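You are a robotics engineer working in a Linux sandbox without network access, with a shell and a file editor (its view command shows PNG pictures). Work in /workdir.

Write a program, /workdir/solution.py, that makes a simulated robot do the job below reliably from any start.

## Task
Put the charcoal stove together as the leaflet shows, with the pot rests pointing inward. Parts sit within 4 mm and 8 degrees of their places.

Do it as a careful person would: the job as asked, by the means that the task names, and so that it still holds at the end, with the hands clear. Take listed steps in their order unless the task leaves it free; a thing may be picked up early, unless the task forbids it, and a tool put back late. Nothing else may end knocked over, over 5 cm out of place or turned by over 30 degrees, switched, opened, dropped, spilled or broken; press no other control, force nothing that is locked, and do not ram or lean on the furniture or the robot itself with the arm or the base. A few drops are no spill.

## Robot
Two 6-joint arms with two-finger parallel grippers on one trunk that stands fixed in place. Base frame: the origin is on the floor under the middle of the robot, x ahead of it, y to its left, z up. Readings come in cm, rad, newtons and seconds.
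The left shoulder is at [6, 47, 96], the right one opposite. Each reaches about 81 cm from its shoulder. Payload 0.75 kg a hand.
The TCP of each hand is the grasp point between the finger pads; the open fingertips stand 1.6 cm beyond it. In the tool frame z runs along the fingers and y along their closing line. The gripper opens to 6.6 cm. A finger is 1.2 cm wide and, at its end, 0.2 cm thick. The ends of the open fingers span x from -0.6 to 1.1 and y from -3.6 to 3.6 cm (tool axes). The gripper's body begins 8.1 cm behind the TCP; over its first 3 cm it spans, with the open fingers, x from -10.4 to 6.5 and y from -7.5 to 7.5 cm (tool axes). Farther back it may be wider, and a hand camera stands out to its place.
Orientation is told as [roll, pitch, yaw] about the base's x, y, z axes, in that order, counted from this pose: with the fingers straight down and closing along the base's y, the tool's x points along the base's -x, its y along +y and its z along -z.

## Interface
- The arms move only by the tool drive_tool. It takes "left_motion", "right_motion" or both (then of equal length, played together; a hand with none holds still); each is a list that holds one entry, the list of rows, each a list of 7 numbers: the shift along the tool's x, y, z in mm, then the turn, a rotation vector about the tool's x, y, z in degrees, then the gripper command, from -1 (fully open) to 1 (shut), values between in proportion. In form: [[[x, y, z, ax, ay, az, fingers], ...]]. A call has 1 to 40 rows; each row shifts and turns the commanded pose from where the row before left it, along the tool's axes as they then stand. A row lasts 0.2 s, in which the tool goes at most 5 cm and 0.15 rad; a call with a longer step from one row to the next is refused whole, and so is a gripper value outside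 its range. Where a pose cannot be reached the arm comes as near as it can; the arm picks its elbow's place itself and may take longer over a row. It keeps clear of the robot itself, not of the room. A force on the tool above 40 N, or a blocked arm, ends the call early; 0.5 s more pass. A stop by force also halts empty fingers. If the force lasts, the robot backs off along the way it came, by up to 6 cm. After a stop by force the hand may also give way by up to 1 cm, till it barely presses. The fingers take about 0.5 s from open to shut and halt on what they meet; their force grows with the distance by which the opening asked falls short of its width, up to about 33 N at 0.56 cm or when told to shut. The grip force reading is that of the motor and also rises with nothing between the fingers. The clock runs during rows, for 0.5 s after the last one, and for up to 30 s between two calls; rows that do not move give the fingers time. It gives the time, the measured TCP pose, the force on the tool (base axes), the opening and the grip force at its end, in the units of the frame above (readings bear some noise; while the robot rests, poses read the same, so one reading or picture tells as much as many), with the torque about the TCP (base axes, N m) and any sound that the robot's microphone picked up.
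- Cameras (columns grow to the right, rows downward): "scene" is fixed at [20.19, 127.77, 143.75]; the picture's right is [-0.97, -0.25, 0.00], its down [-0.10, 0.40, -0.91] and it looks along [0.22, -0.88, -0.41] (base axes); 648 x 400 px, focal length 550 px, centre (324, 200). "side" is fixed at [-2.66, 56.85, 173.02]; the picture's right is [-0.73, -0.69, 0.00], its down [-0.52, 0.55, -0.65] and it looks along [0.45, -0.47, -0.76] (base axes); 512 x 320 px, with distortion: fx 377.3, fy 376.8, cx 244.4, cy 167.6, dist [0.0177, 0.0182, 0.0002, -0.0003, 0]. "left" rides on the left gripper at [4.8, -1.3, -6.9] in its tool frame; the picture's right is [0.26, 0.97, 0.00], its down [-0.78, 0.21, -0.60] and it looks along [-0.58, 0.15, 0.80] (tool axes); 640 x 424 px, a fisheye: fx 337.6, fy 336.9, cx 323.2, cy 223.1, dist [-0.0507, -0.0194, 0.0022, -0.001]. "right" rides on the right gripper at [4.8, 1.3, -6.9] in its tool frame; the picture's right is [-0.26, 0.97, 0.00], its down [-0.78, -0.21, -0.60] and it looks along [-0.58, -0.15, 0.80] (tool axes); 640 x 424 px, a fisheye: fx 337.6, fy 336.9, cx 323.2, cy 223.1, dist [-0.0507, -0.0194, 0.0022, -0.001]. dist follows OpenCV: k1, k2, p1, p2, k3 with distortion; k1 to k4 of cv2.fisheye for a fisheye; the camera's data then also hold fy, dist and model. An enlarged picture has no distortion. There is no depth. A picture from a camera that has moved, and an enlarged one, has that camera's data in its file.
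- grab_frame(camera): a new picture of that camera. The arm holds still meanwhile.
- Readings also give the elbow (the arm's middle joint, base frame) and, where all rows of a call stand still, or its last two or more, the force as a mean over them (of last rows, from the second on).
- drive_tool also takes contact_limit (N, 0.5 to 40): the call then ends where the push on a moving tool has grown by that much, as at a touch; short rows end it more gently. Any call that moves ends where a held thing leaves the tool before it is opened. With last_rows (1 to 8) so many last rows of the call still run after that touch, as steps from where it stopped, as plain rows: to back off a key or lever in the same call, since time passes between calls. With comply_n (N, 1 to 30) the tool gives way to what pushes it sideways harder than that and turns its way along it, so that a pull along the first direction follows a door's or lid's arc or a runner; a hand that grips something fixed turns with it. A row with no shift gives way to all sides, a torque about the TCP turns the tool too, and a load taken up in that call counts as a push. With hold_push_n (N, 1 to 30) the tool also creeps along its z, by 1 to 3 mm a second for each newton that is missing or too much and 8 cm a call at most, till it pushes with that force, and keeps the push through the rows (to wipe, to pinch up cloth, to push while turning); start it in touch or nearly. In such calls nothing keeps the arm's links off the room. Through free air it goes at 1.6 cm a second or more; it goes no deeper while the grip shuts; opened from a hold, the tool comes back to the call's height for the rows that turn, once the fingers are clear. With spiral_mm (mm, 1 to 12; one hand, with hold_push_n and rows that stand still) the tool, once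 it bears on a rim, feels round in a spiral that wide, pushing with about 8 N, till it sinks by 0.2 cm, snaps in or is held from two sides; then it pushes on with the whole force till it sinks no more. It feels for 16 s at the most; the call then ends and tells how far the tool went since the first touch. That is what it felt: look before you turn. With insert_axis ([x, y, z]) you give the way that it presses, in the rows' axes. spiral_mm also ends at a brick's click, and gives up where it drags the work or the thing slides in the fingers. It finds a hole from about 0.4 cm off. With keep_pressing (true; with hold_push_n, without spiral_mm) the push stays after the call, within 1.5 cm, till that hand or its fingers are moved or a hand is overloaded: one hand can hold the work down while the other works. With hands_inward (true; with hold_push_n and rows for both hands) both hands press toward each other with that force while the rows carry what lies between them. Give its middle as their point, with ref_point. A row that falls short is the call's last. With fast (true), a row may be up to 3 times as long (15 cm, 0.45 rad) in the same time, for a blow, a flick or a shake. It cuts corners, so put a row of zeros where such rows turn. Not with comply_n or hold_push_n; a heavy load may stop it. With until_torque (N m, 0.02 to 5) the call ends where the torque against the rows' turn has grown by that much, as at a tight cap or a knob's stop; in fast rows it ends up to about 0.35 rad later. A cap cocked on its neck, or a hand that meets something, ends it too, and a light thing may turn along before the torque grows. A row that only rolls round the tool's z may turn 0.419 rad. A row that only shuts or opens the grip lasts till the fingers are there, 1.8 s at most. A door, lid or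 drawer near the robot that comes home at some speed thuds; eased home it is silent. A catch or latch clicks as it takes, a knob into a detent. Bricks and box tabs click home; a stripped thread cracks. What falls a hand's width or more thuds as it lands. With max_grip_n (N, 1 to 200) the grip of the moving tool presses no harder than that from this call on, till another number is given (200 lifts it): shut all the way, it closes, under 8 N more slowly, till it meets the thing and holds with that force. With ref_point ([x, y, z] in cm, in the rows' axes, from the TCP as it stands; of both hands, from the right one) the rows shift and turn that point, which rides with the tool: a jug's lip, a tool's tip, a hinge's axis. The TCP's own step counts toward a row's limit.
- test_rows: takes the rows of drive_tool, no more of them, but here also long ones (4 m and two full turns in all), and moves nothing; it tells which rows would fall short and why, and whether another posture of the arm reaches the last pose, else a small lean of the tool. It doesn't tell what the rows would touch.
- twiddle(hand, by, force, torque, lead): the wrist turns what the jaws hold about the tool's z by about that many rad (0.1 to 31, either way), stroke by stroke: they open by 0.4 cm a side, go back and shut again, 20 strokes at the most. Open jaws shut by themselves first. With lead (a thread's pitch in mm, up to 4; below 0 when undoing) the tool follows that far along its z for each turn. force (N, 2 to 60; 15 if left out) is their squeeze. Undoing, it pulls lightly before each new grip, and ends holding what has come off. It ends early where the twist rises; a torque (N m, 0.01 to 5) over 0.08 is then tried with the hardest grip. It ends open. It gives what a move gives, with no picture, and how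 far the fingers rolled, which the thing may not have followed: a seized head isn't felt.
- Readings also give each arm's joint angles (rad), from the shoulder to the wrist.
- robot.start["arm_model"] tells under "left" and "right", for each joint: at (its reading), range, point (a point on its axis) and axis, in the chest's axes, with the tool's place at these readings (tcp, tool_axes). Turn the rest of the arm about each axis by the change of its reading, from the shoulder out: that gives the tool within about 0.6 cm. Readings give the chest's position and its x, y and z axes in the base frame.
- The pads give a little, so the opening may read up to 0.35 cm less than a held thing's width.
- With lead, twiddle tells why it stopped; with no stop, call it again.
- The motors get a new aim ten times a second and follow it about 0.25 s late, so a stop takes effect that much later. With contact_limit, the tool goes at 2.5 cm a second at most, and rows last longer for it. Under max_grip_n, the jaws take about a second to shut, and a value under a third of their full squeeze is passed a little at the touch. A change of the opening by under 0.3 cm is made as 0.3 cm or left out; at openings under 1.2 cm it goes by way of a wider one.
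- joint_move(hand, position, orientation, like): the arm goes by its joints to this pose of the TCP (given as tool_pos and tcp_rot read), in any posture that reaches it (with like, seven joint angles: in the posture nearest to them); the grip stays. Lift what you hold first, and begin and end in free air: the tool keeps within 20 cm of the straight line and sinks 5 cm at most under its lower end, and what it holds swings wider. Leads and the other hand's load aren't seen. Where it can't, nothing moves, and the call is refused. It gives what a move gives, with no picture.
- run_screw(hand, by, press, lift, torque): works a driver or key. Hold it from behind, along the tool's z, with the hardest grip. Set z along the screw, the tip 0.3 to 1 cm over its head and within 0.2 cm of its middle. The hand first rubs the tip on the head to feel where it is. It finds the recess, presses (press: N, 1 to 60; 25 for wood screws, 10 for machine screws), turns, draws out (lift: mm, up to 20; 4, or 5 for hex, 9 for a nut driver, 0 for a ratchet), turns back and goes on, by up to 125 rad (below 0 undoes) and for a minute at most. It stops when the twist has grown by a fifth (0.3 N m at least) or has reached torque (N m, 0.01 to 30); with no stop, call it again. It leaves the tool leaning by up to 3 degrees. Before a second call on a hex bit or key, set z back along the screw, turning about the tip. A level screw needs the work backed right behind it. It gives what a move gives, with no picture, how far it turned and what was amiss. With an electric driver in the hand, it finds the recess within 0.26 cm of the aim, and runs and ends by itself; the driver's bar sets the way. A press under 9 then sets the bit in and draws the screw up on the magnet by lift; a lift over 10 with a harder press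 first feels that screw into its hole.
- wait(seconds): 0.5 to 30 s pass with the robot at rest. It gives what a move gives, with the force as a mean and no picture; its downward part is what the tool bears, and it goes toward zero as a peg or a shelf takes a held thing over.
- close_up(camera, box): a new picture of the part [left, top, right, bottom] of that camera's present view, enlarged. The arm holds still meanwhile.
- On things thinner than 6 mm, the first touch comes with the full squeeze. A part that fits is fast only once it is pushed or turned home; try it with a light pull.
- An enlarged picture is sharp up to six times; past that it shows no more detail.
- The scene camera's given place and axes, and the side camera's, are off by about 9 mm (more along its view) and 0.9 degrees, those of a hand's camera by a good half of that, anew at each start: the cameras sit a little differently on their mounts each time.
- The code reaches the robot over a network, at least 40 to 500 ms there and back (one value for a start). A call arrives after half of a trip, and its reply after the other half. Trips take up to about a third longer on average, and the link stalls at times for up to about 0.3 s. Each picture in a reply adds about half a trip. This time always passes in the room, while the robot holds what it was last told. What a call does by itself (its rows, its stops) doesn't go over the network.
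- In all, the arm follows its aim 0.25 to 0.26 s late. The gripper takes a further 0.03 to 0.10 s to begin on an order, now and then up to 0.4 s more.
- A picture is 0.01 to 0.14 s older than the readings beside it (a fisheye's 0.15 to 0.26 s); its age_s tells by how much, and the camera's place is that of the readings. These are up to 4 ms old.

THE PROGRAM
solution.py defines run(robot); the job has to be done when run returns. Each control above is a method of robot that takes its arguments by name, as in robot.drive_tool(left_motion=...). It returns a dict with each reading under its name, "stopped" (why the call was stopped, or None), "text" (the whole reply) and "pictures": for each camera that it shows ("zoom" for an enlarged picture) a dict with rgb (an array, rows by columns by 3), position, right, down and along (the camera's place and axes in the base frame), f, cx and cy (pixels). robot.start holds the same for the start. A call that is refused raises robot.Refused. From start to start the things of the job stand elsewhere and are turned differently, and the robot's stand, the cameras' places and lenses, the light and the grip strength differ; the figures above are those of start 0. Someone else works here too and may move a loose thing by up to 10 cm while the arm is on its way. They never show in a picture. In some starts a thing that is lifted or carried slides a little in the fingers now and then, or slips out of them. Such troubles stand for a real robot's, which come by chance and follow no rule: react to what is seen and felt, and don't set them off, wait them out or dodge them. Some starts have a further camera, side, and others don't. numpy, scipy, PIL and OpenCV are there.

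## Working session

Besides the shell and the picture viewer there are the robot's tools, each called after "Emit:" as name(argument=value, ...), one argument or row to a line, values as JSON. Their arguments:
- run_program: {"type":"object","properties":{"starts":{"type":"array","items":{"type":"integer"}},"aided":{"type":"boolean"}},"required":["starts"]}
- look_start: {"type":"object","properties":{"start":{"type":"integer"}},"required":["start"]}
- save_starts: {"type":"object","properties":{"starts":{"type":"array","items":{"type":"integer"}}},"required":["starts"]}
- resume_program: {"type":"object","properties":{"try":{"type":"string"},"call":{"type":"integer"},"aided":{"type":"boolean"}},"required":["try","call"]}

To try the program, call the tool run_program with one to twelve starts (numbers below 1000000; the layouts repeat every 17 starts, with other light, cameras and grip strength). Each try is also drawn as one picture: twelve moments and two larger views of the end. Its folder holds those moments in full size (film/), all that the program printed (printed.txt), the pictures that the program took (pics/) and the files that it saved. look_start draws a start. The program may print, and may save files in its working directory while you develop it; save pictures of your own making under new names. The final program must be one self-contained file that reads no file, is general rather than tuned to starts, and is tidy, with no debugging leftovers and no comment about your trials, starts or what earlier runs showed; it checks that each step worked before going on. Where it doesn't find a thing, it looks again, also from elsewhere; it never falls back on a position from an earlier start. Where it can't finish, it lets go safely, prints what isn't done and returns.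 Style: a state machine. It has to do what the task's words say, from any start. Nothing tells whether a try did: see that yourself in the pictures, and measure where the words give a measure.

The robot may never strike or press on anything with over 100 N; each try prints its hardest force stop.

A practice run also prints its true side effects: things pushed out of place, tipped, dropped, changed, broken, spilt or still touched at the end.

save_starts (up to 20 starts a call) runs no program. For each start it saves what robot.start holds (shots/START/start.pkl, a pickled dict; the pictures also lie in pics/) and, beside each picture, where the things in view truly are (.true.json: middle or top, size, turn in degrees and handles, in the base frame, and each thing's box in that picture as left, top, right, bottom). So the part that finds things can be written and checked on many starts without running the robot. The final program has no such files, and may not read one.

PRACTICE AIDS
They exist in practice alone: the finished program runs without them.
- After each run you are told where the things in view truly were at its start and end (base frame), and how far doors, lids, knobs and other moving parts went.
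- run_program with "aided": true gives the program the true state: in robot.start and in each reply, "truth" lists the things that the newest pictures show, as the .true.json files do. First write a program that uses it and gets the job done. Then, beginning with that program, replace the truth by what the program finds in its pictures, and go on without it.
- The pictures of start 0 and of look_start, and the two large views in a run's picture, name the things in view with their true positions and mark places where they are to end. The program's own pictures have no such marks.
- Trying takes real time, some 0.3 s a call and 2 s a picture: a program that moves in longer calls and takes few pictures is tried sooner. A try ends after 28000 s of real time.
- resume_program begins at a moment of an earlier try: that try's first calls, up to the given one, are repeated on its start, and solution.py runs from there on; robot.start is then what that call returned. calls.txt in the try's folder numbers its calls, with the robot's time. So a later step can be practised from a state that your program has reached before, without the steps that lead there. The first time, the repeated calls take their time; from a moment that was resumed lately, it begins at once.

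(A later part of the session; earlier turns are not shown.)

```bash
cd /workdir; cat src/90_job.py src/50_kinds.py
```

```text
# ---------------------------------------------------------------- the job

class Job(Worker):
    """A state machine: each state is a method that gives the next one, or None at the end."""
    SURVEY = [(21, 40, 110, 0), (24, 14, 110, 8), (41, 30, 108, 0), (44, 46, 108, 0)]
    AIMS = [(0, 0), (-0.15, 0), (0.15, 0), (0, 0.2), (0, -0.2), (-0.35, 0), (0.35, 0)]
    MOST_STEPS, MOST_TROUBLES, MOST_FITTINGS = 250, 24, 4

    def __init__(self, robot):
        super().__init__(robot)
        self.mishaps = Trouble, robot.Refused
        self.plan = self.way_back = self.body_way = self.trouble = None
        self.troubles, self.failed_grasps, self.body_placed, self.reviewed = 0, [], False, False

    def run(self):
        state = self.survey
        for _ in range(self.MOST_STEPS):
            try:
                state = state()
            except self.mishaps as trouble:
                print("Trouble:", trouble)
                self.trouble, self.troubles = trouble, self.troubles + 1
                state = self.recover if self.troubles < self.MOST_TROUBLES else None
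            if state is None:
                break
        self.finish()

    def survey(self):
        """Looks over the bench with both hands, and then at each thing closely."""
        world, views = self.world, []
        for x, y, z, lean in self.SURVEY:
            self.rig.move({arm: arm.joints(fingers_down(x, -y * arm.sign, z, lean)) for arm in self.rig.arms})
            for hand in world.hands:
                if not hand.calibrated:
                    world.calibrate(hand)
                view = world.view(hand)
                views.append((hand, hand.arm.q, view))
                for thing in world.known():
                    world.measure(hand, view, thing)
                for thing in world.things:
                    if thing.lost:
                        worth, match, local = world.find(hand, view, thing, world.SEARCHED)
                        if worth > SURE + 0.04:
                            world.settle(hand, thing, match, local)
        self.rig.move({hand.arm: self.home(hand) for hand in world.hands})
        for thing in world.known():
            self.confirm(thing, thing.middle)
        for thing in world.things:
            thing.doubtful = thing.lost and not self.search(thing)
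            if thing.lost and thing.kind not in LEAFLET:
                raise Trouble("the %s can't be found" % thing.kind.name)
        for rack in RACKS:
            world.unpack(*world.all(rack))
        world.chart(views)
        return self.check

    def choose(self):
        """Works out what comes next in the leaflet's order, and what has to make room for it first."""
        world = self.world
        kind = next((kind for kind in LEAFLET if world.free_seats(kind)), None)
        if kind is None:
            return None if self.reviewed else self.review
        if kind is PAN and any(pan.parent is world.body and in_mouth(pan) for pan in world.all(PAN)):
            return self.slide_pan
        if not self.body_placed and self.body_way is None:
            self.body_way = way_to_station(self.planner, FROM_ABOVE)
            self.body_placed = self.body_way is None
        body_path = [] if self.body_placed else [(BODY, T) for T in self.body_way]
        mouth_path = [(part, world.body.pose @ part.seats[seat] @ T) for part in (PAN, SHUTTER)
                      for seat in world.free_seats(part) for T in part.way]
        held = list(filter(None, map(world.held, world.hands)))
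        blocking = [thing for thing in in_the_way(world, mouth_path or body_path) if thing.kind in FROM_ABOVE]
        if body_path and not (mouth_path or held or blocking):
            return self.move_body
        urgent = held + [thing for thing in world.loose(kind) if thing.parent is world.body] + blocking
        strays = [thing for thing in world.loose(kind) if thing.strayed]
        for things in filter(None, [urgent[:1]] if urgent else [strays[:1], world.loose(kind)]):
            keep_clear, station = [], None
            if things[0].kind in FROM_ABOVE and mouth_path + body_path or held and held[0].setbacks > 1:
                keep_clear, station = mouth_path + body_path, self.body_way[-1] if body_path else world.body.pose
            self.plan = self.planner.next_carry(things, keep_clear, station, self.failed_grasps)
            if self.plan:
                break
        if held:
            self.plan = self.plan or self.way_back
            return self.put
        awkward = (urgent + strays + world.loose(kind))[0]
        if self.plan is None or awkward is self.plan.thing and awkward.strayed and awkward.setbacks > 2:
            shove = self.planner.shove(awkward)
            if shove:
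                self.plan = shove
                return self.shove
        return self.plan and self.pick

    def shove(self):
        """Pushes a thing that can't be grasped where it lies a little way along."""
        thing, hand, grasp = self.plan.thing, self.plan.hand, self.plan.grasp
        self.go_home(self.world.other(hand))
        stroke = (self.plan.base.pose @ self.plan.way[0] - thing.pose)[:2, 3]
        self.reach_for(hand, thing, grasp, 0)
        thing.hand_to(self.world.bench)
        thing.local, thing.setbacks = shift(*stroke / 2) @ thing.local, 0
        thing.lost = thing.doubtful = True
        self.glide({hand: shift(*stroke) @ hand.pose}, 4, False)
        self.glide({hand: shift(*-unit(stroke)) @ hand.pose @ STAND_OFF})
        return self.check

    def pick(self):
        """Takes the planned thing up."""
        thing, hand, grasp = self.plan.thing, self.plan.hand, self.plan.grasp
        self.reviewed = False
        self.go_home(self.world.other(hand))
        self.reach_for(hand, thing, grasp, self.plan.width)
        way = np.array([self.planner.way_out(thing), thing.pose])
        self.way_back = dataclasses.replace(self.plan, base=thing.parent, way=inv(thing.parent.pose) @ way)
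        self.take(hand, thing, grasp, self.plan.width)
        hand.arm.load = thing.kind.weight
        self.lead(hand, thing, way[0])
        self.watch(hand, thing, self.world.bench)
        return self.put

    def put(self):
        """Carries the held thing to its seat, or to its place on the bench, and lets it go there."""
        thing, hand, base, way = self.plan.thing, self.plan.hand, self.plan.base, self.plan.way
        self.go_home(self.world.other(hand))
        self.travel(hand, hand.joints(base.pose @ way[0] @ inv(thing.local)))
        self.watch(hand, thing, base)
        for T in way[1:-2]:
            self.lead(hand, thing, base.pose @ T)
            self.watch(hand, thing, base)
        if base is self.world.bench:
            self.feed(hand, thing, base, shift(z=0.9) @ way[-1], way[-1])
        elif not any(self.insert(hand, thing, base, way, *offset) for offset in self.AIMS):
            raise Trouble("the %s doesn't go in" % thing.kind.name)
        thing.hand_to(base)
        if base is self.world.body and self.plan is not self.way_back:
            thing.put(base, shift(z=-thing.kind.way[-1][2, 3]) @ way[-1], thing.kind.play)
            thing.fittings += 1
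        else:
            thing.put(base, way[-1], thing.leeway())
        thing.doubtful = True
        self.let_go([hand])
        return self.check

    def slide_pan(self):
        """Slides the pan, which lies in the mouth, to its stop by the knob."""
        world, seat = self.world, shift(0.15, 0, 0.1) @ PAN.seats[0]
        pan, = world.all(PAN)
        ways = np.array([[pan.pose, world.body.pose @ seat]])
        costs = KNOB.blindness + [self.planner.effort(hand, ways, KNOB.grasps, KNOB.widths,
                                                      placed(world.known(pan)))[0] for hand in world.hands]
        if np.isinf(costs.min()):
            return None
        hand, grasp = (some[k] for some, k in zip((world.hands, KNOB.grasps), divmod(costs.argmin(), costs.shape[1])))
        self.go_home(world.other(hand))
        self.reach_for(hand, pan, grasp, KNOB.widths[0])
        entry = shift(min((pan.local - seat)[0, 3], -1.6)) @ seat
        self.take(hand, pan, grasp, KNOB.widths[0])
        try:
            self.feed(hand, pan, world.body, entry, seat)
        finally:
            pan.hand_to(world.body)
            pan.put(world.body, shift(min((pan.local - PAN.seats[0])[0, 3], 0)) @ PAN.seats[0], PAN.play)
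            pan.doubtful, pan.fittings = True, pan.fittings + 1
        self.let_go([hand])
        return self.check

    def check(self):
        """Makes sure where each doubtful thing is, and whether it sits in a seat."""
        for thing in self.world.things:
            if thing.doubtful:
                if thing.lost or not self.inspect(thing):
                    stood = not thing.lost and thing.parent is self.world.bench and tilt_of(thing.pose) < 5
                    thing.lost = True
                    if not ((stood or thing.kind is BODY) and self.search(thing)
                            or thing.kind is not BODY and self.hunt(thing)):
                        print("The %s can't be found." % thing.kind.name)
                        return None
                past_mending = self.world.locked(thing) or thing.fittings >= self.MOST_FITTINGS
                thing.seat, thing.doubtful = seat_of(thing, 3 if past_mending else 1), False
        return self.choose

    def move_body(self):
        """Carries the body by both handles to where the arms reach into it."""
        world, body, hands = self.world, self.world.body, self.world.hands
        holds = handle_holds(self.planner, self.body_way)[1]
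        for hand in hands:
            self.go_home(hand)
        for hand in hands:
            self.reach_for(hand, body, holds[hand], BODY.widths[0])
        self.grip(hands, BODY.widths[0])
        start, station, hover = body.pose, self.body_way[-1], shift(z=0.9)
        holds = {hand: inv(start) @ hand.pose for hand in hands}
        self.body_way = None
        for T, share, free in ([(hover @ start, 0.5, True)]
                               + [(hover @ blend(start, station, t), 0.5, False) for t in np.linspace(0, 1, 6)]
                               + [(station, 0, False)]):
            for hand in hands:
                hand.arm.load = share * BODY.weight
            self.glide({hand: T @ holds[hand] for hand in hands}, 4, free)
            body.put(world.bench, shift(*T[:2, 3]) @ turn("z", yaw_of(T)), body.leeway())
        self.let_go(hands)
        if not self.inspect(body):
            raise Missing(body)
        self.body_placed = norm((body.pose - station)[:3, 3]) < 1.5 and angle_between(body.pose, station) < 6
        return self.choose

    def review(self):
        """Looks at every part once more, from above and at the mouth."""
        world, eyes = self.world, []
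        parts = [thing for thing in world.things if thing.parent is world.body]
        for thing in parts:
            thing.loosen(thing.kind.play / 4)
            thing.doubtful = True
        for point in ((0, 0, 14), (0, 0, 14), (-13, 0, 6)):
            hand = self.aim(apply(world.body.pose, point), 24, eyes, parts)
            for thing, seen in zip(parts, self.keep_in_sight(hand, [world.body] + parts)[1:]):
                thing.doubtful = thing.doubtful and not seen or seat_of(thing) is None
        self.reviewed = True
        return self.check

    def recover(self):
        """Gets the hands free after a trouble, and doubts what it may have changed."""
        world, empty = self.world, []
        if world.on_bench is None:
            return self.survey
        if isinstance(self.trouble, Missing):
            self.trouble.thing.doubtful = True
        elif self.plan:
            self.failed_grasps.append(self.plan.grasp)
            self.plan.thing.setbacks += 1
        for hand in world.hands:
            thing = world.held(hand)
            if thing and hand.arm.opening < 0.15:
                thing.hand_to(world.bench)
                thing.lost = thing.doubtful = True
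                hand.arm.load = 0.0
            if not world.held(hand) and self.beside(hand):
                empty.append(hand)
                for thing in self.beside(hand):
                    thing.doubtful = thing.parent not in world.hands and thing.kind in [BODY] + LEAFLET
        if world.body.doubtful:
            self.body_way, self.body_placed = None, False
        if empty:
            self.let_go(empty)
        for hand in filter(world.held, world.hands):
            self.lead(hand, world.held(hand), self.planner.way_out(world.held(hand)))
        return self.check

    def finish(self):
        """Puts back what is still held, takes the hands away and tells what is left undone."""
        world = self.world
        with contextlib.suppress(*self.mishaps):
            if any(map(world.held, world.hands)):
                self.plan = self.way_back
                self.put()
        for hand in world.hands:
            with contextlib.suppress(*self.mishaps):
                if self.beside(hand):
                    self.let_go([hand])
                self.go_home(hand)
        undone = [kind.name for kind in LEAFLET for seat in range(len(kind.seats))
                  if seat not in map(seat_of, world.all(kind))]
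        print("Not fitted: " + ", ".join(undone) if undone else "The stove is put together.")


def run(robot):
    Job(robot).run()


# ---------------------------------------------------------------- how the parts are held, and where they go

CELL, FIELD_MARGIN = 0.2, 1.6


def pinches(point, closing, approach, width, beyond, tilts, blindness=lambda camera: 0.0, weakness=0.0):
    """Grasps of a point with the fingertips some way beyond it, tilted about the closing line.

    Each is the tool's pose, the width held, the cost of a carry by it and the further cost of fitting the thing
    by it, which depends on the side that the camera is on.
    """
    grasps = []
    for tilt, side in itertools.product(tilts, (1, -1)):
        z = Rotation.from_rotvec(rad(tilt) * closing).apply(approach)
        camera = np.cross(side * closing, z)
        tool = pose(np.c_[camera, side * closing, z], point) @ shift(-0.35, 0, beyond - 1.6)
        grasps.append((tool, width, weakness, blindness(camera)))
    return grasps


def unfit(camera):
    """For grasps that only serve to set a fallen thing right."""
    return np.inf


class Kind:
    """What is known beforehand of one kind of thing.

    seats are its places in the body's frame, and play tells how it can lie there. way holds the poses, counted from
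    a seat, by which it gets there: some from which the seat shows, the last one in free air and the one where it is
    let go. focus is where to look at it, and ups are the directions in it that can point up on the bench.
    """

    def __init__(self, name, colour, shape, trim=None, weight=0.0, grasps=(), seats=(), way=(), twins=(0,),
                 lookalikes=(), tolerance=0.1, regrasp_cost=7.0, focus=None, play=None, ups=(Z,)):
        self.name, self.colour, self.weight = name, colour, weight
        self.shape = union(shape, trim) if trim else shape
        self.skin, self.skin_normals = shape.surface(160)
        self.points = self.shape.surface(250)[0]
        corners = self.shape.triangles.reshape(-1, 3)
        self.low, self.high = corners.min(0), corners.max(0)
        self.middle = (self.low + self.high) / 2
        volumes = np.linalg.det(self.shape.triangles)
        self.centre = volumes @ self.shape.triangles.sum(1) / 4 / volumes.sum()
        self.radius = norm(corners - self.middle, axis=1).max()
        self.grasps, self.widths, self.weakness, self.blindness = (np.array([g[k] for g in grasps]) for k in range(4))
        self.seats, self.way, self.twins = list(seats), np.array(way), turn("z", np.array(twins))
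        self.lookalikes, self.tolerance, self.regrasp_cost = lookalikes, tolerance, regrasp_cost
        self.focus, self.play = self.middle if focus is None else np.array(focus), play
        turns = [pose(Rotation.align_vectors([Z], [up])[0].as_matrix()) for up in ups]
        self.lies = np.array([shift(*-apply(T, self.middle)[:2], -apply(T, corners)[:, 2].min()) @ T for T in turns])

    def cloud(self):
        return self.shape.surface(int(1000 * self.radius ** 2))[0]

    def creases(self):
        """Points spread along the sharp edges: their places, the edges' directions and the normals of both faces."""
        a, b, n1, n2 = self.shape.edges[self.shape.sharp].transpose(1, 0, 2)
        ends = np.cumsum(norm(b - a, axis=1))
        marks = (np.arange(110) + 0.5) * ends[-1] / 110
        i = np.searchsorted(ends, marks)
        return b[i] - unit(b - a)[i] * (ends[i] - marks)[:, None], unit(b - a)[i], n1[i], n2[i]

    def field(self):
        empty = np.ones(((self.high - self.low + 2 * FIELD_MARGIN) / CELL).astype(int) + 1, bool)
        empty[tuple(np.rint((self.cloud - self.low + FIELD_MARGIN) / CELL).astype(int).T)] = False
        return ndimage.distance_transform_edt(empty, return_distances=False, return_indices=True).astype(np.int16)

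    def distance(self, points):
        """How far points, given in the thing's frame, are from its surface."""
        cells = (points - self.low + FIELD_MARGIN) / CELL
        i, j, k = np.clip(np.rint(cells).astype(int), 0, np.array(self.field.shape[1:]) - 1).T
        return CELL * norm(cells - self.field[:, i, j, k].T, axis=-1)


def lining_grasps():
    """Held near an end, a lining swings down in the fingers if it is kept upright for long."""
    def blindness(camera):
        return 60 * max(camera[2] - 0.4, 0) ** 2 + 12 * (camera[2] < -0.85)

    grasps = []
    for offset in (0, -5, 5, -18, 18, -25, 25, -41, 41, -50, 50):
        wall = turn("z", offset) @ shift(9.42, 0, 7.58) @ turn("y", 20.6)
        across, along, up = wall[:3, :3].T
        weakness = (offset / 20) ** 2
        grasps += pinches(apply(wall, -0.9 * Z), across, -up, 1.62, 0.6, range(-75, 76, 15),
                          blindness if abs(offset) < 30 else unfit, weakness)
        grasps += pinches(apply(wall, -7.1 * Z), across, up, 1.75, 0.6, range(-60, 61, 30), unfit, weakness)
        if abs(offset) == 50:
            grasps += pinches(apply(wall, -3.8 * Z), across, -np.sign(offset) * along, 1.68, 0.6, range(-60, 61, 15),
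                              unfit, weakness)
    return grasps


def pan_grasps():
    """The pan is carried by a side wall, since it swings down in a pinch of its round knob."""
    return [grasp for x, y in itertools.product((-4.4, 1), (-3.72, 3.72))
            for grasp in pinches((x, y, 1.6), Y, -Z, 0.27, 0.55, range(-40, 31, 10),
                                 lambda camera: 3.0 * (camera[0] > 0))]


def shutter_grasps():
    grasps = pinches((0, 0, 6.7), Y, -Z, 2.2, 0.55, range(-40, 41, 10), lambda camera: 3.0 * (camera[2] > 0.01))
    for side in (1, -1):
        grasps += pinches((0, 0, 6.45), Y, -Z, 2.2, 0.1, side * np.array([50, 60, 75, 90, 110, 130]),
                          lambda camera: 3.0 * (camera[2] > 0.01), 0.5)
        for z in (1.4, 4):
            grasps += pinches((0, 4 * side, z), X, -side * Y, 0.3, 0.55, range(-60, 61, 30), unfit, 2)
        grasps += pinches((0, 2 * side, 0.7), X, Z, 0.3, 0.55, range(-60, 61, 30), unfit, 2)
    return grasps


def rest_grasps():
    """The camera sees the socket only from outside the peg."""
    def blindness(camera):
        return 6.0 * (camera[0] < 0) + 100 * max(camera[2] - 0.3, 0) ** 2

    grasps = []
    for x in (-0.7, -2.4):
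        grasps += pinches((x, 0, 5.85), Y, -Z, 1.2, 0.5, range(-40, 51, 10), blindness, -x / 2)
    for point, width in (((-1.5, 0, 5.72), 1.2), ((-4.5, 0, 5.72), 1.2), ((0, 0, 3), 0.98)):
        grasps += pinches(point, Y, -Z, width, 0.05, range(120, 320, 15), unfit, 1)
    for side, (tilts, beyond) in itertools.product((1, -1), (((-15, 0, 15), 0.25), ((-60, -45, -30, 30, 45, 60), 0))):
        grasps += pinches((-4.2, 0, 5.72), Z, side * Y, 1.36, beyond, tilts, unfit, 1)
        grasps += pinches((0, 0, 2.6), X, side * Y, 0.98, beyond, tilts, unfit, 2)
    return grasps


def handle_grasps():
    """The grasps of the handle at +y."""
    grasps = []
    for lean in (0, 15, 30, 45):
        bar = turn("x", -lean)
        grasps += pinches((-1.0, 13.62, 11.3), bar[:3, 1], -bar[:3, 2], 0.6, 1.0, range(-45, 31, 15),
                          weakness=(lean / 60) ** 2)
    return grasps


BODY = Kind("body", GREY, body_shape(), weight=12.0, grasps=handle_grasps(), lookalikes=turn("z", range(60, 360, 60)))
PAN = Kind("ash pan", GREY, *pan_shapes(), weight=1.5, tolerance=0.2, lookalikes=turn("z", [180]), grasps=pan_grasps(),
           focus=(-8, 0, 2), seats=[shift(-5.6, 0, 2.2)], play=doubt(0.3, 0.15, 0.05, 0.5, 0.5, 2),
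           way=[shift(-16.5, 0, 2.4), shift(-15.2, 0, 0.55), shift(-4.9, 0, 0.2)])
KNOB = Kind("ash pan's knob", WOOD, pan_shapes()[1],
            grasps=pinches((-9.3, 0, 1.27), Y, -Z, 2.2, 0.5, range(-60, 1, 10), lambda camera: 5.0 * (camera[0] > 0)))
SHUTTER = Kind("shutter", RED, union(*shutter_shapes()), weight=0.7, tolerance=0.06, twins=(0, 180), regrasp_cost=15,
               grasps=shutter_grasps(), focus=(0, 0, 5), ups=[(1, 0, 0.1), (-1, 0, 0.1)], seats=[shift(-12.54, 0, 2.2)],
               play=doubt(0.08, 0.15, 0.3, 1, 2.5, 1.5), way=[shift(-1.5, 0, 7), shift(z=4.3), shift(z=0.3)])
GRATE = Kind("grate", GREY, grate_shape(), weight=2.5, twins=(0, 180), lookalikes=turn("z", range(15, 180, 15)),
             grasps=pinches((0, 0, 1.8), X, -Z, 1.0, 0.6, range(-40, 41, 10))
             + pinches((0, 0, 1.8), Y, -Z, 3.14, 0.6, range(-40, 41, 10), weakness=1),
             seats=[shift(z=8.05)], play=doubt(0.2, 0.2, 0.05, 0.6, 0.6, 4), way=[shift(z=9), shift(z=1.2), shift()])
LINING = Kind("lining", RED, lining_shape(), weight=3.0, tolerance=0.15, grasps=lining_grasps(), focus=(7, 0, 7),
              seats=[turn("z", a) @ shift(z=8.61) for a in (60, 180, 300)], play=doubt(0.2, 0.2, 0.06, 0.6, 0.6, 2),
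              way=[shift(1.8, 0, 10), shift(1.8, 0, 8.3), shift(0.15, 0, 0.8)], ups=[Z, (-0.94, 0, 0.34)])
REST = Kind("pot rest", GREY, rest_shape(), weight=0.7, regrasp_cost=15, grasps=rest_grasps(), focus=(-1, 0, 5.5),
            seats=[turn("z", a) @ shift(11.26, 0, 11.55) for a in (0, 120, 240)], play=doubt(0.05, 0.05, 0.3, 2, 2, 4),
            way=[shift(-4, 0, 7), shift(-1, 1.3, 6), shift(0, -1.3, 5.2), shift(z=3.5), shift(z=0.3)],
            ups=[X + Z, -X, Y, -Y])
SHUTTER_STAND = Kind("shutter's stand", WOOD, shutter_stand_shape())
REST_STAND = Kind("pot rests' stand", WOOD, rest_stand_shape())


class Rack(Kind):
    """A stand with the parts that come in it."""

    def __init__(self, stand, part, places):
        super().__init__(stand.name, part.colour, union(*(part.shape.at(T) for T in places)), stand.shape)
        self.stand, self.part, self.places, self.twins = stand, part, places, part.twins
        self.lookalikes = [shift(2 * part.middle[0]) @ turn("z", 180)]


RACKS = [Rack(SHUTTER_STAND, SHUTTER, [shift(z=1.2)]),
         Rack(REST_STAND, REST, [shift(0.08, y, 1.17) @ turn("y", -3) for y in (-6, 0, 6)])]
LAID_OUT = [BODY, LINING, LINING, LINING, GRATE, PAN, *RACKS]
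LEAFLET = [PAN, SHUTTER, GRATE, LINING, REST]
FROM_ABOVE = [GRATE, LINING, REST]
LOCKED_BY = {PAN: SHUTTER, GRATE: LINING, LINING: REST}
```

```bash
cd /workdir; cat src/70_plan.py
```

```text
# ---------------------------------------------------------------- planning

STAND_OFF = shift(z=-5.5)  # where the open hand waits before a grasp and after it
LIFT = shift(z=4)
LEAST_PLAY = 1.1  # how much wider than a thing the fingers open at least


def ball_middles(poses, balls):
    return balls[..., :3] @ poses[..., :3, :3].swapaxes(-1, -2) + poses[..., None, :3, 3]


def gaps(poses, balls, obstacles, headroom=None):
    """How far each ball is from the nearest obstacle at each of the poses; an obstacle is a kind and its pose."""
    middles = ball_middles(poses, balls)
    room = headroom(middles) if headroom else np.full(middles.shape[:-1], 99.0)
    for kind, T in obstacles:
        near = norm(middles - apply(T, kind.middle), axis=-1) < kind.radius + balls[..., 3] + 3
        room[near] = np.minimum(room[near], kind.distance(apply(inv(T), middles[near])))
    return room - balls[..., 3]


def crowding(tools, balls, obstacles, headroom=None):
    room = (gaps(tools, balls, obstacles, headroom) / (0.6 + 0.5 * np.minimum(balls[..., 3], 2))).min(-1)
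    return np.where(room > 0.05, 8 * np.maximum(1 - room, 0) ** 2, np.inf)


def open_balls(widths):
    return np.array([hand_balls(round(width + LEAST_PLAY, 1)) for width in widths])


def tools_along(ways, grasps):
    """For each way of a thing and each grasp, the tool's poses on it, and last the one where it stands off."""
    tools = ways[:, None] @ grasps[:, None]
    return np.concatenate([tools, tools[:, :, -1:] @ STAND_OFF], axis=2)


def slant_cost(tools):
    return 0.8 * np.arccos(-tools[..., -1, 2, 2].clip(-1, 1)) ** 2


def reach_cost(hand, tools):
    q = hand.joints(tools)
    return np.where(np.ptp(q, axis=-2).max(-1) < 1.5, strain(q).max(-1), np.inf) + slant_cost(tools)


def placed(things):
    return [(thing.kind, thing.pose) for thing in things]


def footprint(obstacles):
    return np.concatenate([np.zeros((0, 3))] + [apply(T, kind.points) for kind, T in obstacles])[:, :2]


@functools.cache
def leanings(*tilts):
    """Turns of the tool with the fingers tilted by so much from straight down."""
    return np.array([turn("z", azimuth) @ turn("y", 180 - tilt) @ turn("z", azimuth + roll) for tilt in tilts
                     for azimuth in range(0, 360 if tilt else 1, 45) for roll in range(0, 360, 30)])


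def way_down(T):
    return np.stack([LIFT @ T, T], axis=-3)


def by_way_of(start, stops, place_costs, weakness, end, most):
    """The cost of getting a thing to its end by each first place, hand and grasp; and the cheapest chain's places.

    start, stops and end hold the cost of each hand and grasp there. No place counts as farther from the end than most.
    """
    onward, next_place, layers = end, np.full(end.shape, -1), []
    for _ in range(4):
        leaving = (stops + weakness + onward).reshape(len(stops), -1)
        layers.append(next_place.ravel()[leaving.argmin(1)])
        via = stops + (np.minimum(leaving.min(1), most) + place_costs)[:, None, None]
        next_place, onward = np.where(via.min(0) < end, via.argmin(0), -1), np.minimum(via.min(0), end)
    chain = [(start + via).min((1, 2)).argmin()]
    while layers[-1][chain[-1]] >= 0:
        chain.append(layers.pop()[chain[-1]])
    return start + via, chain


@dataclasses.dataclass
class Plan:
    """Which hand takes a thing how, and by which way, given in the frame base, it puts it down."""
    cost: float
    thing: Thing
    hand: Hand
    grasp: np.ndarray
    width: float
    base: Frame
    way: np.ndarray


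class Planner:
    def __init__(self, world):
        self.world = world

    def effort(self, hand, ways, grasps, widths, obstacles):
        """The cost of leading a thing along each way by each grasp."""
        tools = tools_along(ways, grasps)
        cost = reach_cost(hand, tools)
        way, grasp = np.nonzero(np.isfinite(cost))
        cost[way, grasp] += crowding(tools[way, grasp], open_balls(widths)[grasp, None], obstacles,
                                     self.world.headroom).max(-1)
        return cost

    def pick_costs(self, thing):
        """The cost of taking a thing up with each hand and grasp."""
        kind, way = thing.kind, np.array([[self.way_out(thing), thing.pose]])
        return kind.weakness + [self.effort(hand, way, kind.grasps, kind.widths, placed(self.world.known(thing)))[0]
                                for hand in self.world.hands]

    def bench_places(self, thing, keep_clear):
        """Free places on the bench for a thing, its lie at each, and a cost that falls with the room around it."""
        kind, world = thing.kind, self.world
        random = np.random.default_rng(0)
        lies = random.integers(len(kind.lies), size=(2, 3000)).min(0)
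        poses = turn("z", random.uniform(0, 360, 3000)) @ kind.lies[lies]
        poses[:, :3, 3] += apply(world.bench.pose, random.choice(world.on_bench, 3000))
        points = ball_middles(poses, kind.points[::4])[..., :2]
        room = np.min([KDTree(taken).query(points, distance_upper_bound=8)[0].min(1) + spare for taken, spare in
                       ((footprint(placed(world.known(thing)) + keep_clear), 0), (world.off_bench[:, :2], 1.5))], 0)
        costs = np.where(room > 3.2, 2 * np.maximum(1 - room / 8, 0) + 2 * (lies > 0), np.inf)
        costs += 0.04 * norm(points.mean(1) - thing.middle[:2], axis=1)
        some = np.r_[0, np.nonzero(np.isfinite(costs))[0][:800]]
        return poses[some], lies[some], costs[some]

    def next_carry(self, things, keep_clear, station, avoid):
        """Shares the free seats out among things of a kind, and gives the easiest carry that this asks for."""
        seats = self.world.free_seats(things[0].kind)
        plans = [[self.plan(thing, seat, keep_clear, station, avoid) for seat in seats] for thing in things]
        shares = [[some[k] for some, k in zip(plans, order)] for order in itertools.permutations(range(len(seats)))]
        best = min(shares, key=lambda share: sum(plan.cost if plan else 100 for plan in share))
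        return min(filter(None, best), key=lambda plan: plan.cost, default=None)

    def plan(self, thing, seat, keep_clear, station, avoid):
        """The cheapest next carry that brings a thing toward a seat.

        It is set down on the bench where one grasp doesn't serve at both ends, or where the body has yet to be
        brought to a station.
        """
        kind, world, hands = thing.kind, self.world, self.world.hands
        obstacles, holder = placed(world.known(thing)), thing.parent if thing.parent in hands else None
        grasps, widths, costs, blindness = kind.grasps, kind.widths, kind.weakness, kind.blindness
        if holder:
            blindness = np.r_[blindness, blindness[norm(inv(grasps) - thing.local, axis=(1, 2)).argmin()]]
            grasps, widths = np.r_[grasps, [inv(thing.local)]], np.r_[widths, holder.arm.opening]
            costs = np.r_[costs, np.inf]
            start = np.full((2, len(grasps)), np.inf)
            start[hands.index(holder), -1] = 0
        else:
            start = self.pick_costs(thing) + sum(2 * (norm(grasps - grasp, axis=(1, 2)) < 0.1) for grasp in avoid)

        def efforts(ways, obstacles):
            return np.stack([self.effort(hand, ways, grasps, widths, obstacles) for hand in hands], axis=1)

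        park, ways = station is not None, kind.seats[seat] @ kind.way @ kind.twins[:, None]
        ends = efforts(station @ ways, [(BODY, station)]) if park else efforts(world.body.pose @ ways, obstacles)
        ends += blindness
        totals = start + ends + (np.inf if park else 0)
        if totals.min() > start.min() + ends.min() + kind.regrasp_cost or np.isinf(totals.min()):
            places, lies, place_costs = self.bench_places(thing, keep_clear)
            low = crowding(kind.lies[:, None] @ grasps, open_balls(widths), [], lambda points: points[..., 2])
            stops = np.stack([low[lies]] * 2, axis=1)
            for k, (place, stop) in itertools.product(range(2), zip(places, stops)):
                some = np.isfinite(stop[k])
                stop[k, some] += reach_cost(hands[k], tools_along(way_down(place[None]), grasps[some]))[0]
            unchecked, place_costs = np.ones(len(places), bool), place_costs + kind.regrasp_cost
            for _ in range(len(places) + 1):
                vias, used = by_way_of(start, stops, place_costs, costs, ends.min(0), 30 if park else np.inf)
                used = [place for place in used if unchecked[place]]
                if not used:
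                    break
                stops[used], unchecked[used] = efforts(way_down(places[used]), obstacles), False
            totals = np.r_[totals, vias]
        if np.isinf(totals.min()):
            return None
        end, hand, grasp = np.unravel_index(totals.argmin(), totals.shape)
        base, way = ((world.body, ways[end]) if end < len(ways)
                     else (world.bench, way_down(inv(world.bench.pose) @ places[end - len(ways)])))
        return Plan(totals.min(), thing, hands[hand], grasps[grasp], widths[grasp], base, way)

    def shove(self, thing):
        """A plan for the fingertips to push a thing toward open bench, where it can be grasped."""
        world, plans, balls = self.world, [], hand_balls(LEAST_PLAY)
        obstacles, points = placed(world.known(thing)), apply(thing.pose, thing.kind.points)
        top = points[points[:, 2] > points[:, 2].max() - 0.5].mean(0) - 0.5 * Z
        taken, bench = KDTree(footprint(obstacles)), KDTree(world.on_bench[:, :2])
        for push, back in itertools.product(turn("z", np.arange(0, 360, 20))[:, :3, 0], (2.2, 4)):
            moves = np.array([shift(*length * push) for length in (back + 6, 5, 2, 0)])
            room = gaps(moves, np.pad(points, ((0, 0), (0, 1))), obstacles).min(1)
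            if room.min() < min(room[-1] - 0.2, 0.5) or room[:-1].min() < 0.2:
                continue
            end = (top + 6 * push)[:2]
            tools = shift(*top - back * push) @ leanings(0, 20, 40, 55) @ shift(-0.35, 0, -1.6)
            drawback = (np.maximum(*(crowding(T, balls, placed([thing])) for T in (tools, tools @ STAND_OFF)))
                        + 1.5 * (bench.query(end)[0] - min(taken.query(end)[0], 10)))
            for hand in world.hands:
                cost = drawback + self.effort(hand, moves[None], tools, np.zeros(len(tools)), obstacles)[0]
                plans.append(Plan(cost.min(), thing, hand, inv(thing.pose) @ tools[cost.argmin()], 0, world.bench,
                                  inv(world.bench.pose) @ moves[:1] @ thing.pose))
        return min((plan for plan in plans if np.isfinite(plan.cost)), key=lambda plan: plan.cost, default=None)

    def way_out(self, thing):
        """The pose at which a thing is free of what it lies on or in."""
        kind, body = thing.kind, self.world.body.pose
        for seat in kind.seats:
            entry, end = (apply(body @ T, kind.middle) for T in (seat @ kind.way[-2], seat))
            along = unit(entry - end)
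            depth = (entry - thing.middle) @ along
            if 0.3 < depth < norm(entry - end) + 2 and norm(entry - thing.middle - depth * along) < 3:
                return shift(*(depth + 0.8) * along + 0.3 * Z) @ thing.pose
        return LIFT @ thing.pose

    def route(self, hand, goal):
        """Postures by which a hand, with what it holds, gets to a goal clear of everything."""
        arm, held = hand.arm, self.world.held(hand)
        balls, found = hand_balls(round(arm.opening, 1)), []
        if held:
            balls = np.r_[balls, np.pad(apply(held.local, held.kind.points[::3]), ((0, 0), (0, 1)))]
        heights = [hand.tool(q)[2, 3] for q in (arm.q, goal)]
        for level in (None, *(max(heights) + np.array([0, 3, 6, 10, 14, 18, 23]))):
            vias = [] if level is None else [arm.raised(q, level - z) for q, z in zip((arm.q, goal), heights)]
            corners = np.array([arm.q, *vias, goal])
            tools = hand.tool(resample(corners, np.linspace(0, 1, len(corners)), np.linspace(0, 1, 30 * len(corners))))
            room = gaps(tools, balls, placed(self.world.known(held)), self.world.headroom)
            middles = ball_middles(tools, balls)
            wanted = np.minimum(3, np.min([room[k] + 0.3 * norm(middles - middles[k], axis=-1) for k in (0, -1)], 0))
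            lack = (1 - (room + 0.3) / (np.maximum(wanted, 0) + 0.3)).clip(0)[room < wanted - 0.05].max(initial=0)
            found.append((row_times(tools, 20).sum() + 150 * lack ** 2, lack, corners[1:]))
        _, lack, corners = min(found, key=first)
        if lack > 0.8:
            raise Trouble("no free way for the %s hand" % hand.name)
        return corners

    def viewpoint(self, hands, point, distance, but, avoid=()):
        """A hand and a posture in which its camera has a good sight of a point, away from some places of it."""
        world, found = self.world, []
        for hand in hands:
            eye, other = hand.camera.local[:3, 3], world.other(hand)
            sight = distance * unit(np.array([-0.36, -0.07 * hand.arm.sign, 1]))
            tools = shift(*point) @ leanings(0, 20, 40) @ shift(*-eye - sight)
            q = hand.joints(tools)
            eyes = tools[:, :3, :3] @ eye + tools[:, :3, 3]
            room = gaps(tools, hand_balls(FULLY_OPEN), placed(world.known()), world.headroom).min(1)
            apart = norm(arm_points(hand, q)[:, :, None] - arm_points(other, other.arm.q), axis=-1).min((1, 2))
            cost = (strain(q) + 0.5 * abs(q - hand.arm.q).max(1) + 12 * (unit(eyes - point)[:, 2] - 0.88) ** 2
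                    + np.where((room > 4) & (apart > 19), 0, np.inf)
                    + sum(5 * np.maximum(1 - norm(eyes - place, axis=1) / 15, 0) for place in avoid))
            for k in np.argsort(cost)[:25]:
                back = inv(tools[k] @ hand.camera.local)
                screens = apply(back @ hand.camera.pose, world.screens(hand, *but))
                unseen = hidden(apply(back, point + 3 * np.array([X, Y, -X, -Y, 0 * Z])), screens).mean()
                found.append((cost[k] + 6 * unseen, hand, q[k]))
        cost, hand, q = min(found, key=first)
        if np.isinf(cost):
            raise OutOfSight("no place to look from")
        return hand, q


def arm_points(hand, q):
    """Points along the forearm and the hand."""
    elbow, wrist, tip = (hand.arm.frames(q)[k][..., :3, 3] for k in (2, 3, 6))
    return np.stack([elbow, (elbow + wrist) / 2, wrist, (wrist + tip) / 2, tip], axis=-2)
```

```bash
cd /workdir; cat src/80_moves.py; grep -n "def sits_at" -A28 src/60_world.py
```

```text
# ---------------------------------------------------------------- moves

def fingers_down(x, y, z, lean=0):
    return shift(x, y, z) @ turn("y", 180 - lean)


def off_course(T, wanted, points, direction):
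    """How far points at the pose T are beside their wanted places, and how far short of them along a direction."""
    errors = apply(wanted, points) - apply(T, points)
    short = errors @ direction
    return norm(errors - short[:, None] * direction, axis=1).max(), short.mean()


class Worker:
    """The moves that the job is made of, each guided by the hands' cameras."""

    def __init__(self, robot):
        self.rig = Rig(robot)
        self.world = World(robot, self.rig.arms)
        self.planner = Planner(self.world)

    def home(self, hand):
        return hand.arm.joints(fingers_down(21, -46 * hand.arm.sign, 109))

    def go_home(self, hand):
        if abs(self.home(hand) - hand.arm.q).max() > 0.1:
            self.travel(hand, self.home(hand))

    def travel(self, hand, q):
        self.rig.move({hand.arm: self.planner.route(hand, within_range(q))})

    def glide(self, targets, speed=6.0, free=True):
        """Takes hands to poses along straight lines."""
        routes = {}
        for hand, T in targets.items():
            q = hand.joints(np.array([blend(hand.pose, T, t) for t in np.linspace(0, 1, 9)]))
            routes[hand.arm] = within_range(np.unwrap(np.r_[[hand.arm.q], q[1:]], axis=0)[1:])
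        self.rig.move(routes, speed, free)

    def keep_in_sight(self, hand, things):
        """Looks; a thing that should show and doesn't is lost. Tells of each whether it was in sight."""
        seen = self.world.look(hand, things)
        for thing, there in zip(things, seen):
            if there is False and thing.parent is not hand:
                raise Missing(thing)
        return seen

    def aim(self, point, distance, eyes, things=()):
        """Turns a free hand's camera on a point of some things, away from its earlier places, and adds to those."""
        free = [hand for hand in self.world.hands if not self.world.held(hand)]
        hand, q = self.planner.viewpoint(free, point, distance, things, eyes)
        self.go_home(self.world.other(hand))
        self.travel(hand, q)
        if hand.arm.asked_opening < FULLY_OPEN:
            self.rig.set_fingers({hand.arm: FULLY_OPEN})
        eyes.append(hand.camera.pose[:3, 3])
        return hand

    def glance(self, hand, view, but):
        """Checks the things on the bench that a picture shows from near by."""
        for thing in self.world.known(but):
            if thing.parent is not self.world.body and norm(thing.middle - hand.camera.pose[:3, 3]) < 45:
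                if self.world.measure(hand, view, thing) is False and thing.kind in LEAFLET:
                    thing.doubtful = thing.parent not in self.world.hands

    def inspect(self, thing):
        """Tells whether a thing is about where it is believed to be, from up to three places."""
        world, eyes, seen, expected = self.world, [], False, thing.local
        for _ in range(3):
            hand = self.aim(apply(thing.pose, thing.kind.focus), 16 + thing.kind.radius, eyes, [thing])
            view = world.view(hand)
            if thing.parent is world.body and world.measure(hand, view, world.body) is False:
                raise Missing(world.body)
            seen |= bool(world.measure(hand, view, thing))
            self.glance(hand, view, thing)
            if seen and (thing.parent is not world.body or sits_at(thing, expected)):
                break
        return seen

    def confirm(self, thing, point):
        """Takes a close look at a point and makes sure that the thing stands there."""
        world, eyes = self.world, []
        spots = world.SEARCHED[norm((world.SEARCHED - point)[:, :2], axis=1) < 8]
        for _ in range(2):
            hand = self.aim(point, 19 + thing.kind.radius, eyes, [thing])
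            worth, match, local = world.find(hand, world.view(hand), thing, spots)
            if worth > SURE:
                world.settle(hand, thing, match, local)
                return True
        thing.lost = True
        return False

    def haunts(self, thing):
        """The points round which to look for a thing, beginning where it was last."""
        last = np.r_[thing.middle[:2], self.world.bench.local[2, 3] + 3]
        grid = [np.r_[x, y, last[2]] for x in (36, 56) for y in (-42, -20, 15, 42)]
        return [last] + sorted(grid, key=lambda point: norm(point - last))

    def search(self, thing):
        """Looks for a lost thing that stands upright on the bench."""
        world, eyes = self.world, []
        for point in self.haunts(thing):
            hand = self.aim(point, 32, eyes)
            worth, _, local = world.find(hand, world.view(hand), thing, world.SEARCHED)
            if worth > 0.48 and self.confirm(thing, apply(world.bench.pose @ local, thing.kind.middle)):
                return True
        return False

    def sights(self, thing, point, distance, eyes):
        """Looks at a point from two more places."""
        for _ in range(2):
            hand = self.aim(point, distance, eyes)
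            view = self.world.view(hand)
            self.glance(hand, view, thing)
            yield Sight(self.world, hand, view, thing)

    def close_in(self, thing, T, sights, least):
        """Tells whether close looks bear out, with some least merit, that a lost part lies about at a pose."""
        eyes = []
        with contextlib.suppress(OutOfSight):
            for _ in range(3):
                middle = apply(T, thing.kind.middle)
                sights = sights[-2:] + list(self.sights(thing, middle, 15 + thing.kind.radius, eyes))
                worth, merits, T = Hunt(self.world, thing, sights, middle, 6).finds()[0]
                if merits[-2:].min() > least - 0.14 and np.sort(merits)[1:].mean() > least:
                    self.world.regain(thing, T)
                if not thing.lost or worth < Hunt.LIKELY:
                    break
        return not thing.lost

    def hunt(self, thing):
        """Looks for a lost part that may lie anyhow and on anything; in the end again where it was last."""
        (last, *others), eyes = self.haunts(thing), []
        for point, least in [(last, 0.72)] * 2 + [(point, 0.72) for point in others] + [(last, 0.62)]:
            sights = list(self.sights(thing, point, 32, eyes if point is last else []))
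            for worth, _, T in Hunt(self.world, thing, sights, point, 18).finds()[:2]:
                if worth > Hunt.PROMISING and self.close_in(thing, T, sights, least):
                    return True
        return False

    def reach_for(self, hand, thing, grasp, width):
        """Brings the open fingers round a thing."""
        obstacles, tips = placed(self.world.known()), np.array([[0.35, 1, 1.6], [0.35, -1, 1.6]])
        opening = min((width + play for play in (2.4, 1.7, LEAST_PLAY)), key=lambda opening: crowding(
            thing.pose @ grasp, hand_balls(round(opening, 1)), obstacles, self.world.headroom) - 0.1 * opening)
        self.rig.set_fingers({hand.arm: opening})
        self.travel(hand, hand.joints(thing.pose @ grasp @ STAND_OFF))
        self.keep_in_sight(hand, [thing])
        for back, tries, tolerance in ((2.4, 3, 0.25), (0, 5, 0.14)):
            for _ in range(tries):
                self.glide({hand: thing.pose @ grasp @ shift(z=-back)})
                self.keep_in_sight(hand, [thing])
                beside, short = off_course(hand.pose, thing.pose @ grasp @ shift(z=-back), tips, hand.pose[:3, 2])
                if beside < tolerance and abs(short) < 0.2 + back / 3:
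                    break
            if max(beside, abs(short) - back / 3) > 0.5:
                raise Trouble("the fingers don't get round the " + thing.kind.name)

    def grip(self, hands, width):
        self.rig.set_fingers({hand.arm: 0 for hand in hands})
        if not all(max(width - 0.55, EMPTY) < hand.arm.opening < width + 0.5 for hand in hands):
            raise Trouble("the grip has missed")

    def take(self, hand, thing, grasp, width):
        """Shuts the fingers on a thing, which centres and squares it between them."""
        self.grip([hand], width)
        thing.hand_to(hand)
        thing.setbacks = 0
        thing.local = to_pose(to_step(thing.local @ grasp) * (1, 0, 1, 0, 1, 0)) @ inv(grasp)
        thing.loosen(0.3 * thing.leeway())

    def lead(self, hand, thing, T, **how):
        """Takes a held thing to a pose."""
        self.glide({hand: T @ inv(thing.local)}, **how)

    def watch(self, hand, thing, base):
        """Sees how a held thing lies in the fingers, and where it is before the body or the parts in that."""
        world, view = self.world, self.world.view(hand)
        thing.loosen(0.003 * thing.leeway())
        if hand.arm.opening < EMPTY:
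            raise Trouble("the %s has left the fingers" % thing.kind.name)
        if not world.measure(hand, view, thing):
            thing.loosen(3 * thing.leeway())
            unseen = world.measure(hand, view, thing) is False and not world.find_swung(hand, view, thing)
            if unseen and base is world.body:
                raise Trouble("the %s doesn't show in the fingers" % thing.kind.name)
        seen = world.measure(hand, view, base) if isinstance(base, Thing) else True
        if seen is False:
            raise Missing(base)
        for part in world.known():
            if seen is None and part.parent is base:
                world.measure(hand, view, part)

    def steer(self, hand, thing, base, T, along, beyond=0.0, free=True):
        """Takes a held thing to a pose in the frame base, or some cm beyond; tells how far off its front end is."""
        self.lead(hand, thing, base.pose @ shift(*beyond * along) @ T, speed=4, free=free)
        self.watch(hand, thing, base)
        depth = apply(T, thing.kind.points) @ along
        return off_course(inv(base.pose) @ thing.pose, T, thing.kind.points[depth > depth.max() - 1], along)

    def insert(self, hand, thing, base, way, farther, aside):
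        """Lines a held thing up before its place and feeds it in; tells whether it got there.

        Its aim is off by some cm, farther from the camera and aside, to make up for what the pictures get wrong.
        """
        entry, end = way[-2:]
        along = unit((end - entry)[:3, 3])
        sight = apply(entry, thing.kind.middle) - (inv(base.pose) @ hand.camera.pose)[:3, 3]
        across = unit(np.cross(along, sight))
        entry = shift(*farther * np.cross(across, along) + aside * across) @ entry
        self.steer(hand, thing, base, entry, along, -0.6)
        for _ in range(8):
            beside, short = self.steer(hand, thing, base, entry, along)
            if beside < thing.kind.tolerance and abs(short) < 0.3:
                break
        return self.feed(hand, thing, base, entry, end)

    def feed(self, hand, thing, base, entry, end):
        """Leads a held thing on step by step with little force; tells whether it got there without jamming."""
        travel = (end - entry)[:3, 3]
        for done in np.linspace(min(1.0 / norm(travel), 1), 1, int(np.ceil(norm(travel) / 2.2 + 0.55))):
            push = 0.0
            for _ in range(3):
                beside, short = self.steer(hand, thing, base, blend(entry, end, done), unit(travel), push, False)
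                if push + short > 0.85 or short < 0.2 and beside < 0.2 + 2 * thing.kind.tolerance:
                    break
                push = np.clip(push + short, 0, 1 - short)
            if short > 0.4:
                return False
        return True

    def let_go(self, hands):
        """Opens the fingers a little and draws them off."""
        self.rig.set_fingers({hand.arm: hand.arm.opening + LEAST_PLAY for hand in hands})
        for hand in hands:
            hand.arm.load = 0.0
        self.glide({hand: hand.pose @ STAND_OFF for hand in hands})

    def beside(self, hand):
        """The things that a hand may be touching."""
        balls = hand_balls(round(hand.arm.opening, 1))
        return [thing for thing in self.world.known() if gaps(hand.pose, balls, placed([thing])).min() < 1.5]
413:def sits_at(thing, T, leniency=1):
414-    offset = apply(inv(T) @ thing.local, thing.kind.middle) - thing.kind.middle
415-    return abs(offset).max() < 0.33 * leniency and angle_between(T, thing.local) < 6 * leniency
416-
417-
418-def seat_of(thing, leniency=1):
419-    """The seat that a thing sits well in, if any."""
420-    if thing.lost or getattr(thing.parent, "kind", None) is not BODY:
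421-        return None
422-    seat, T = nearest_seat(thing)
423-    return seat if sits_at(thing, T, leniency) else None
424-
425-
426-def in_mouth(pan):
427-    """Whether the pan, given in the body's frame, lies far enough in the mouth to be slid on."""
428-    return (abs((pan.local - PAN.seats[0])[:3, 3]) < (7, 1, 1)).all() and angle_between(pan.local, PAN.seats[0]) < 12
```

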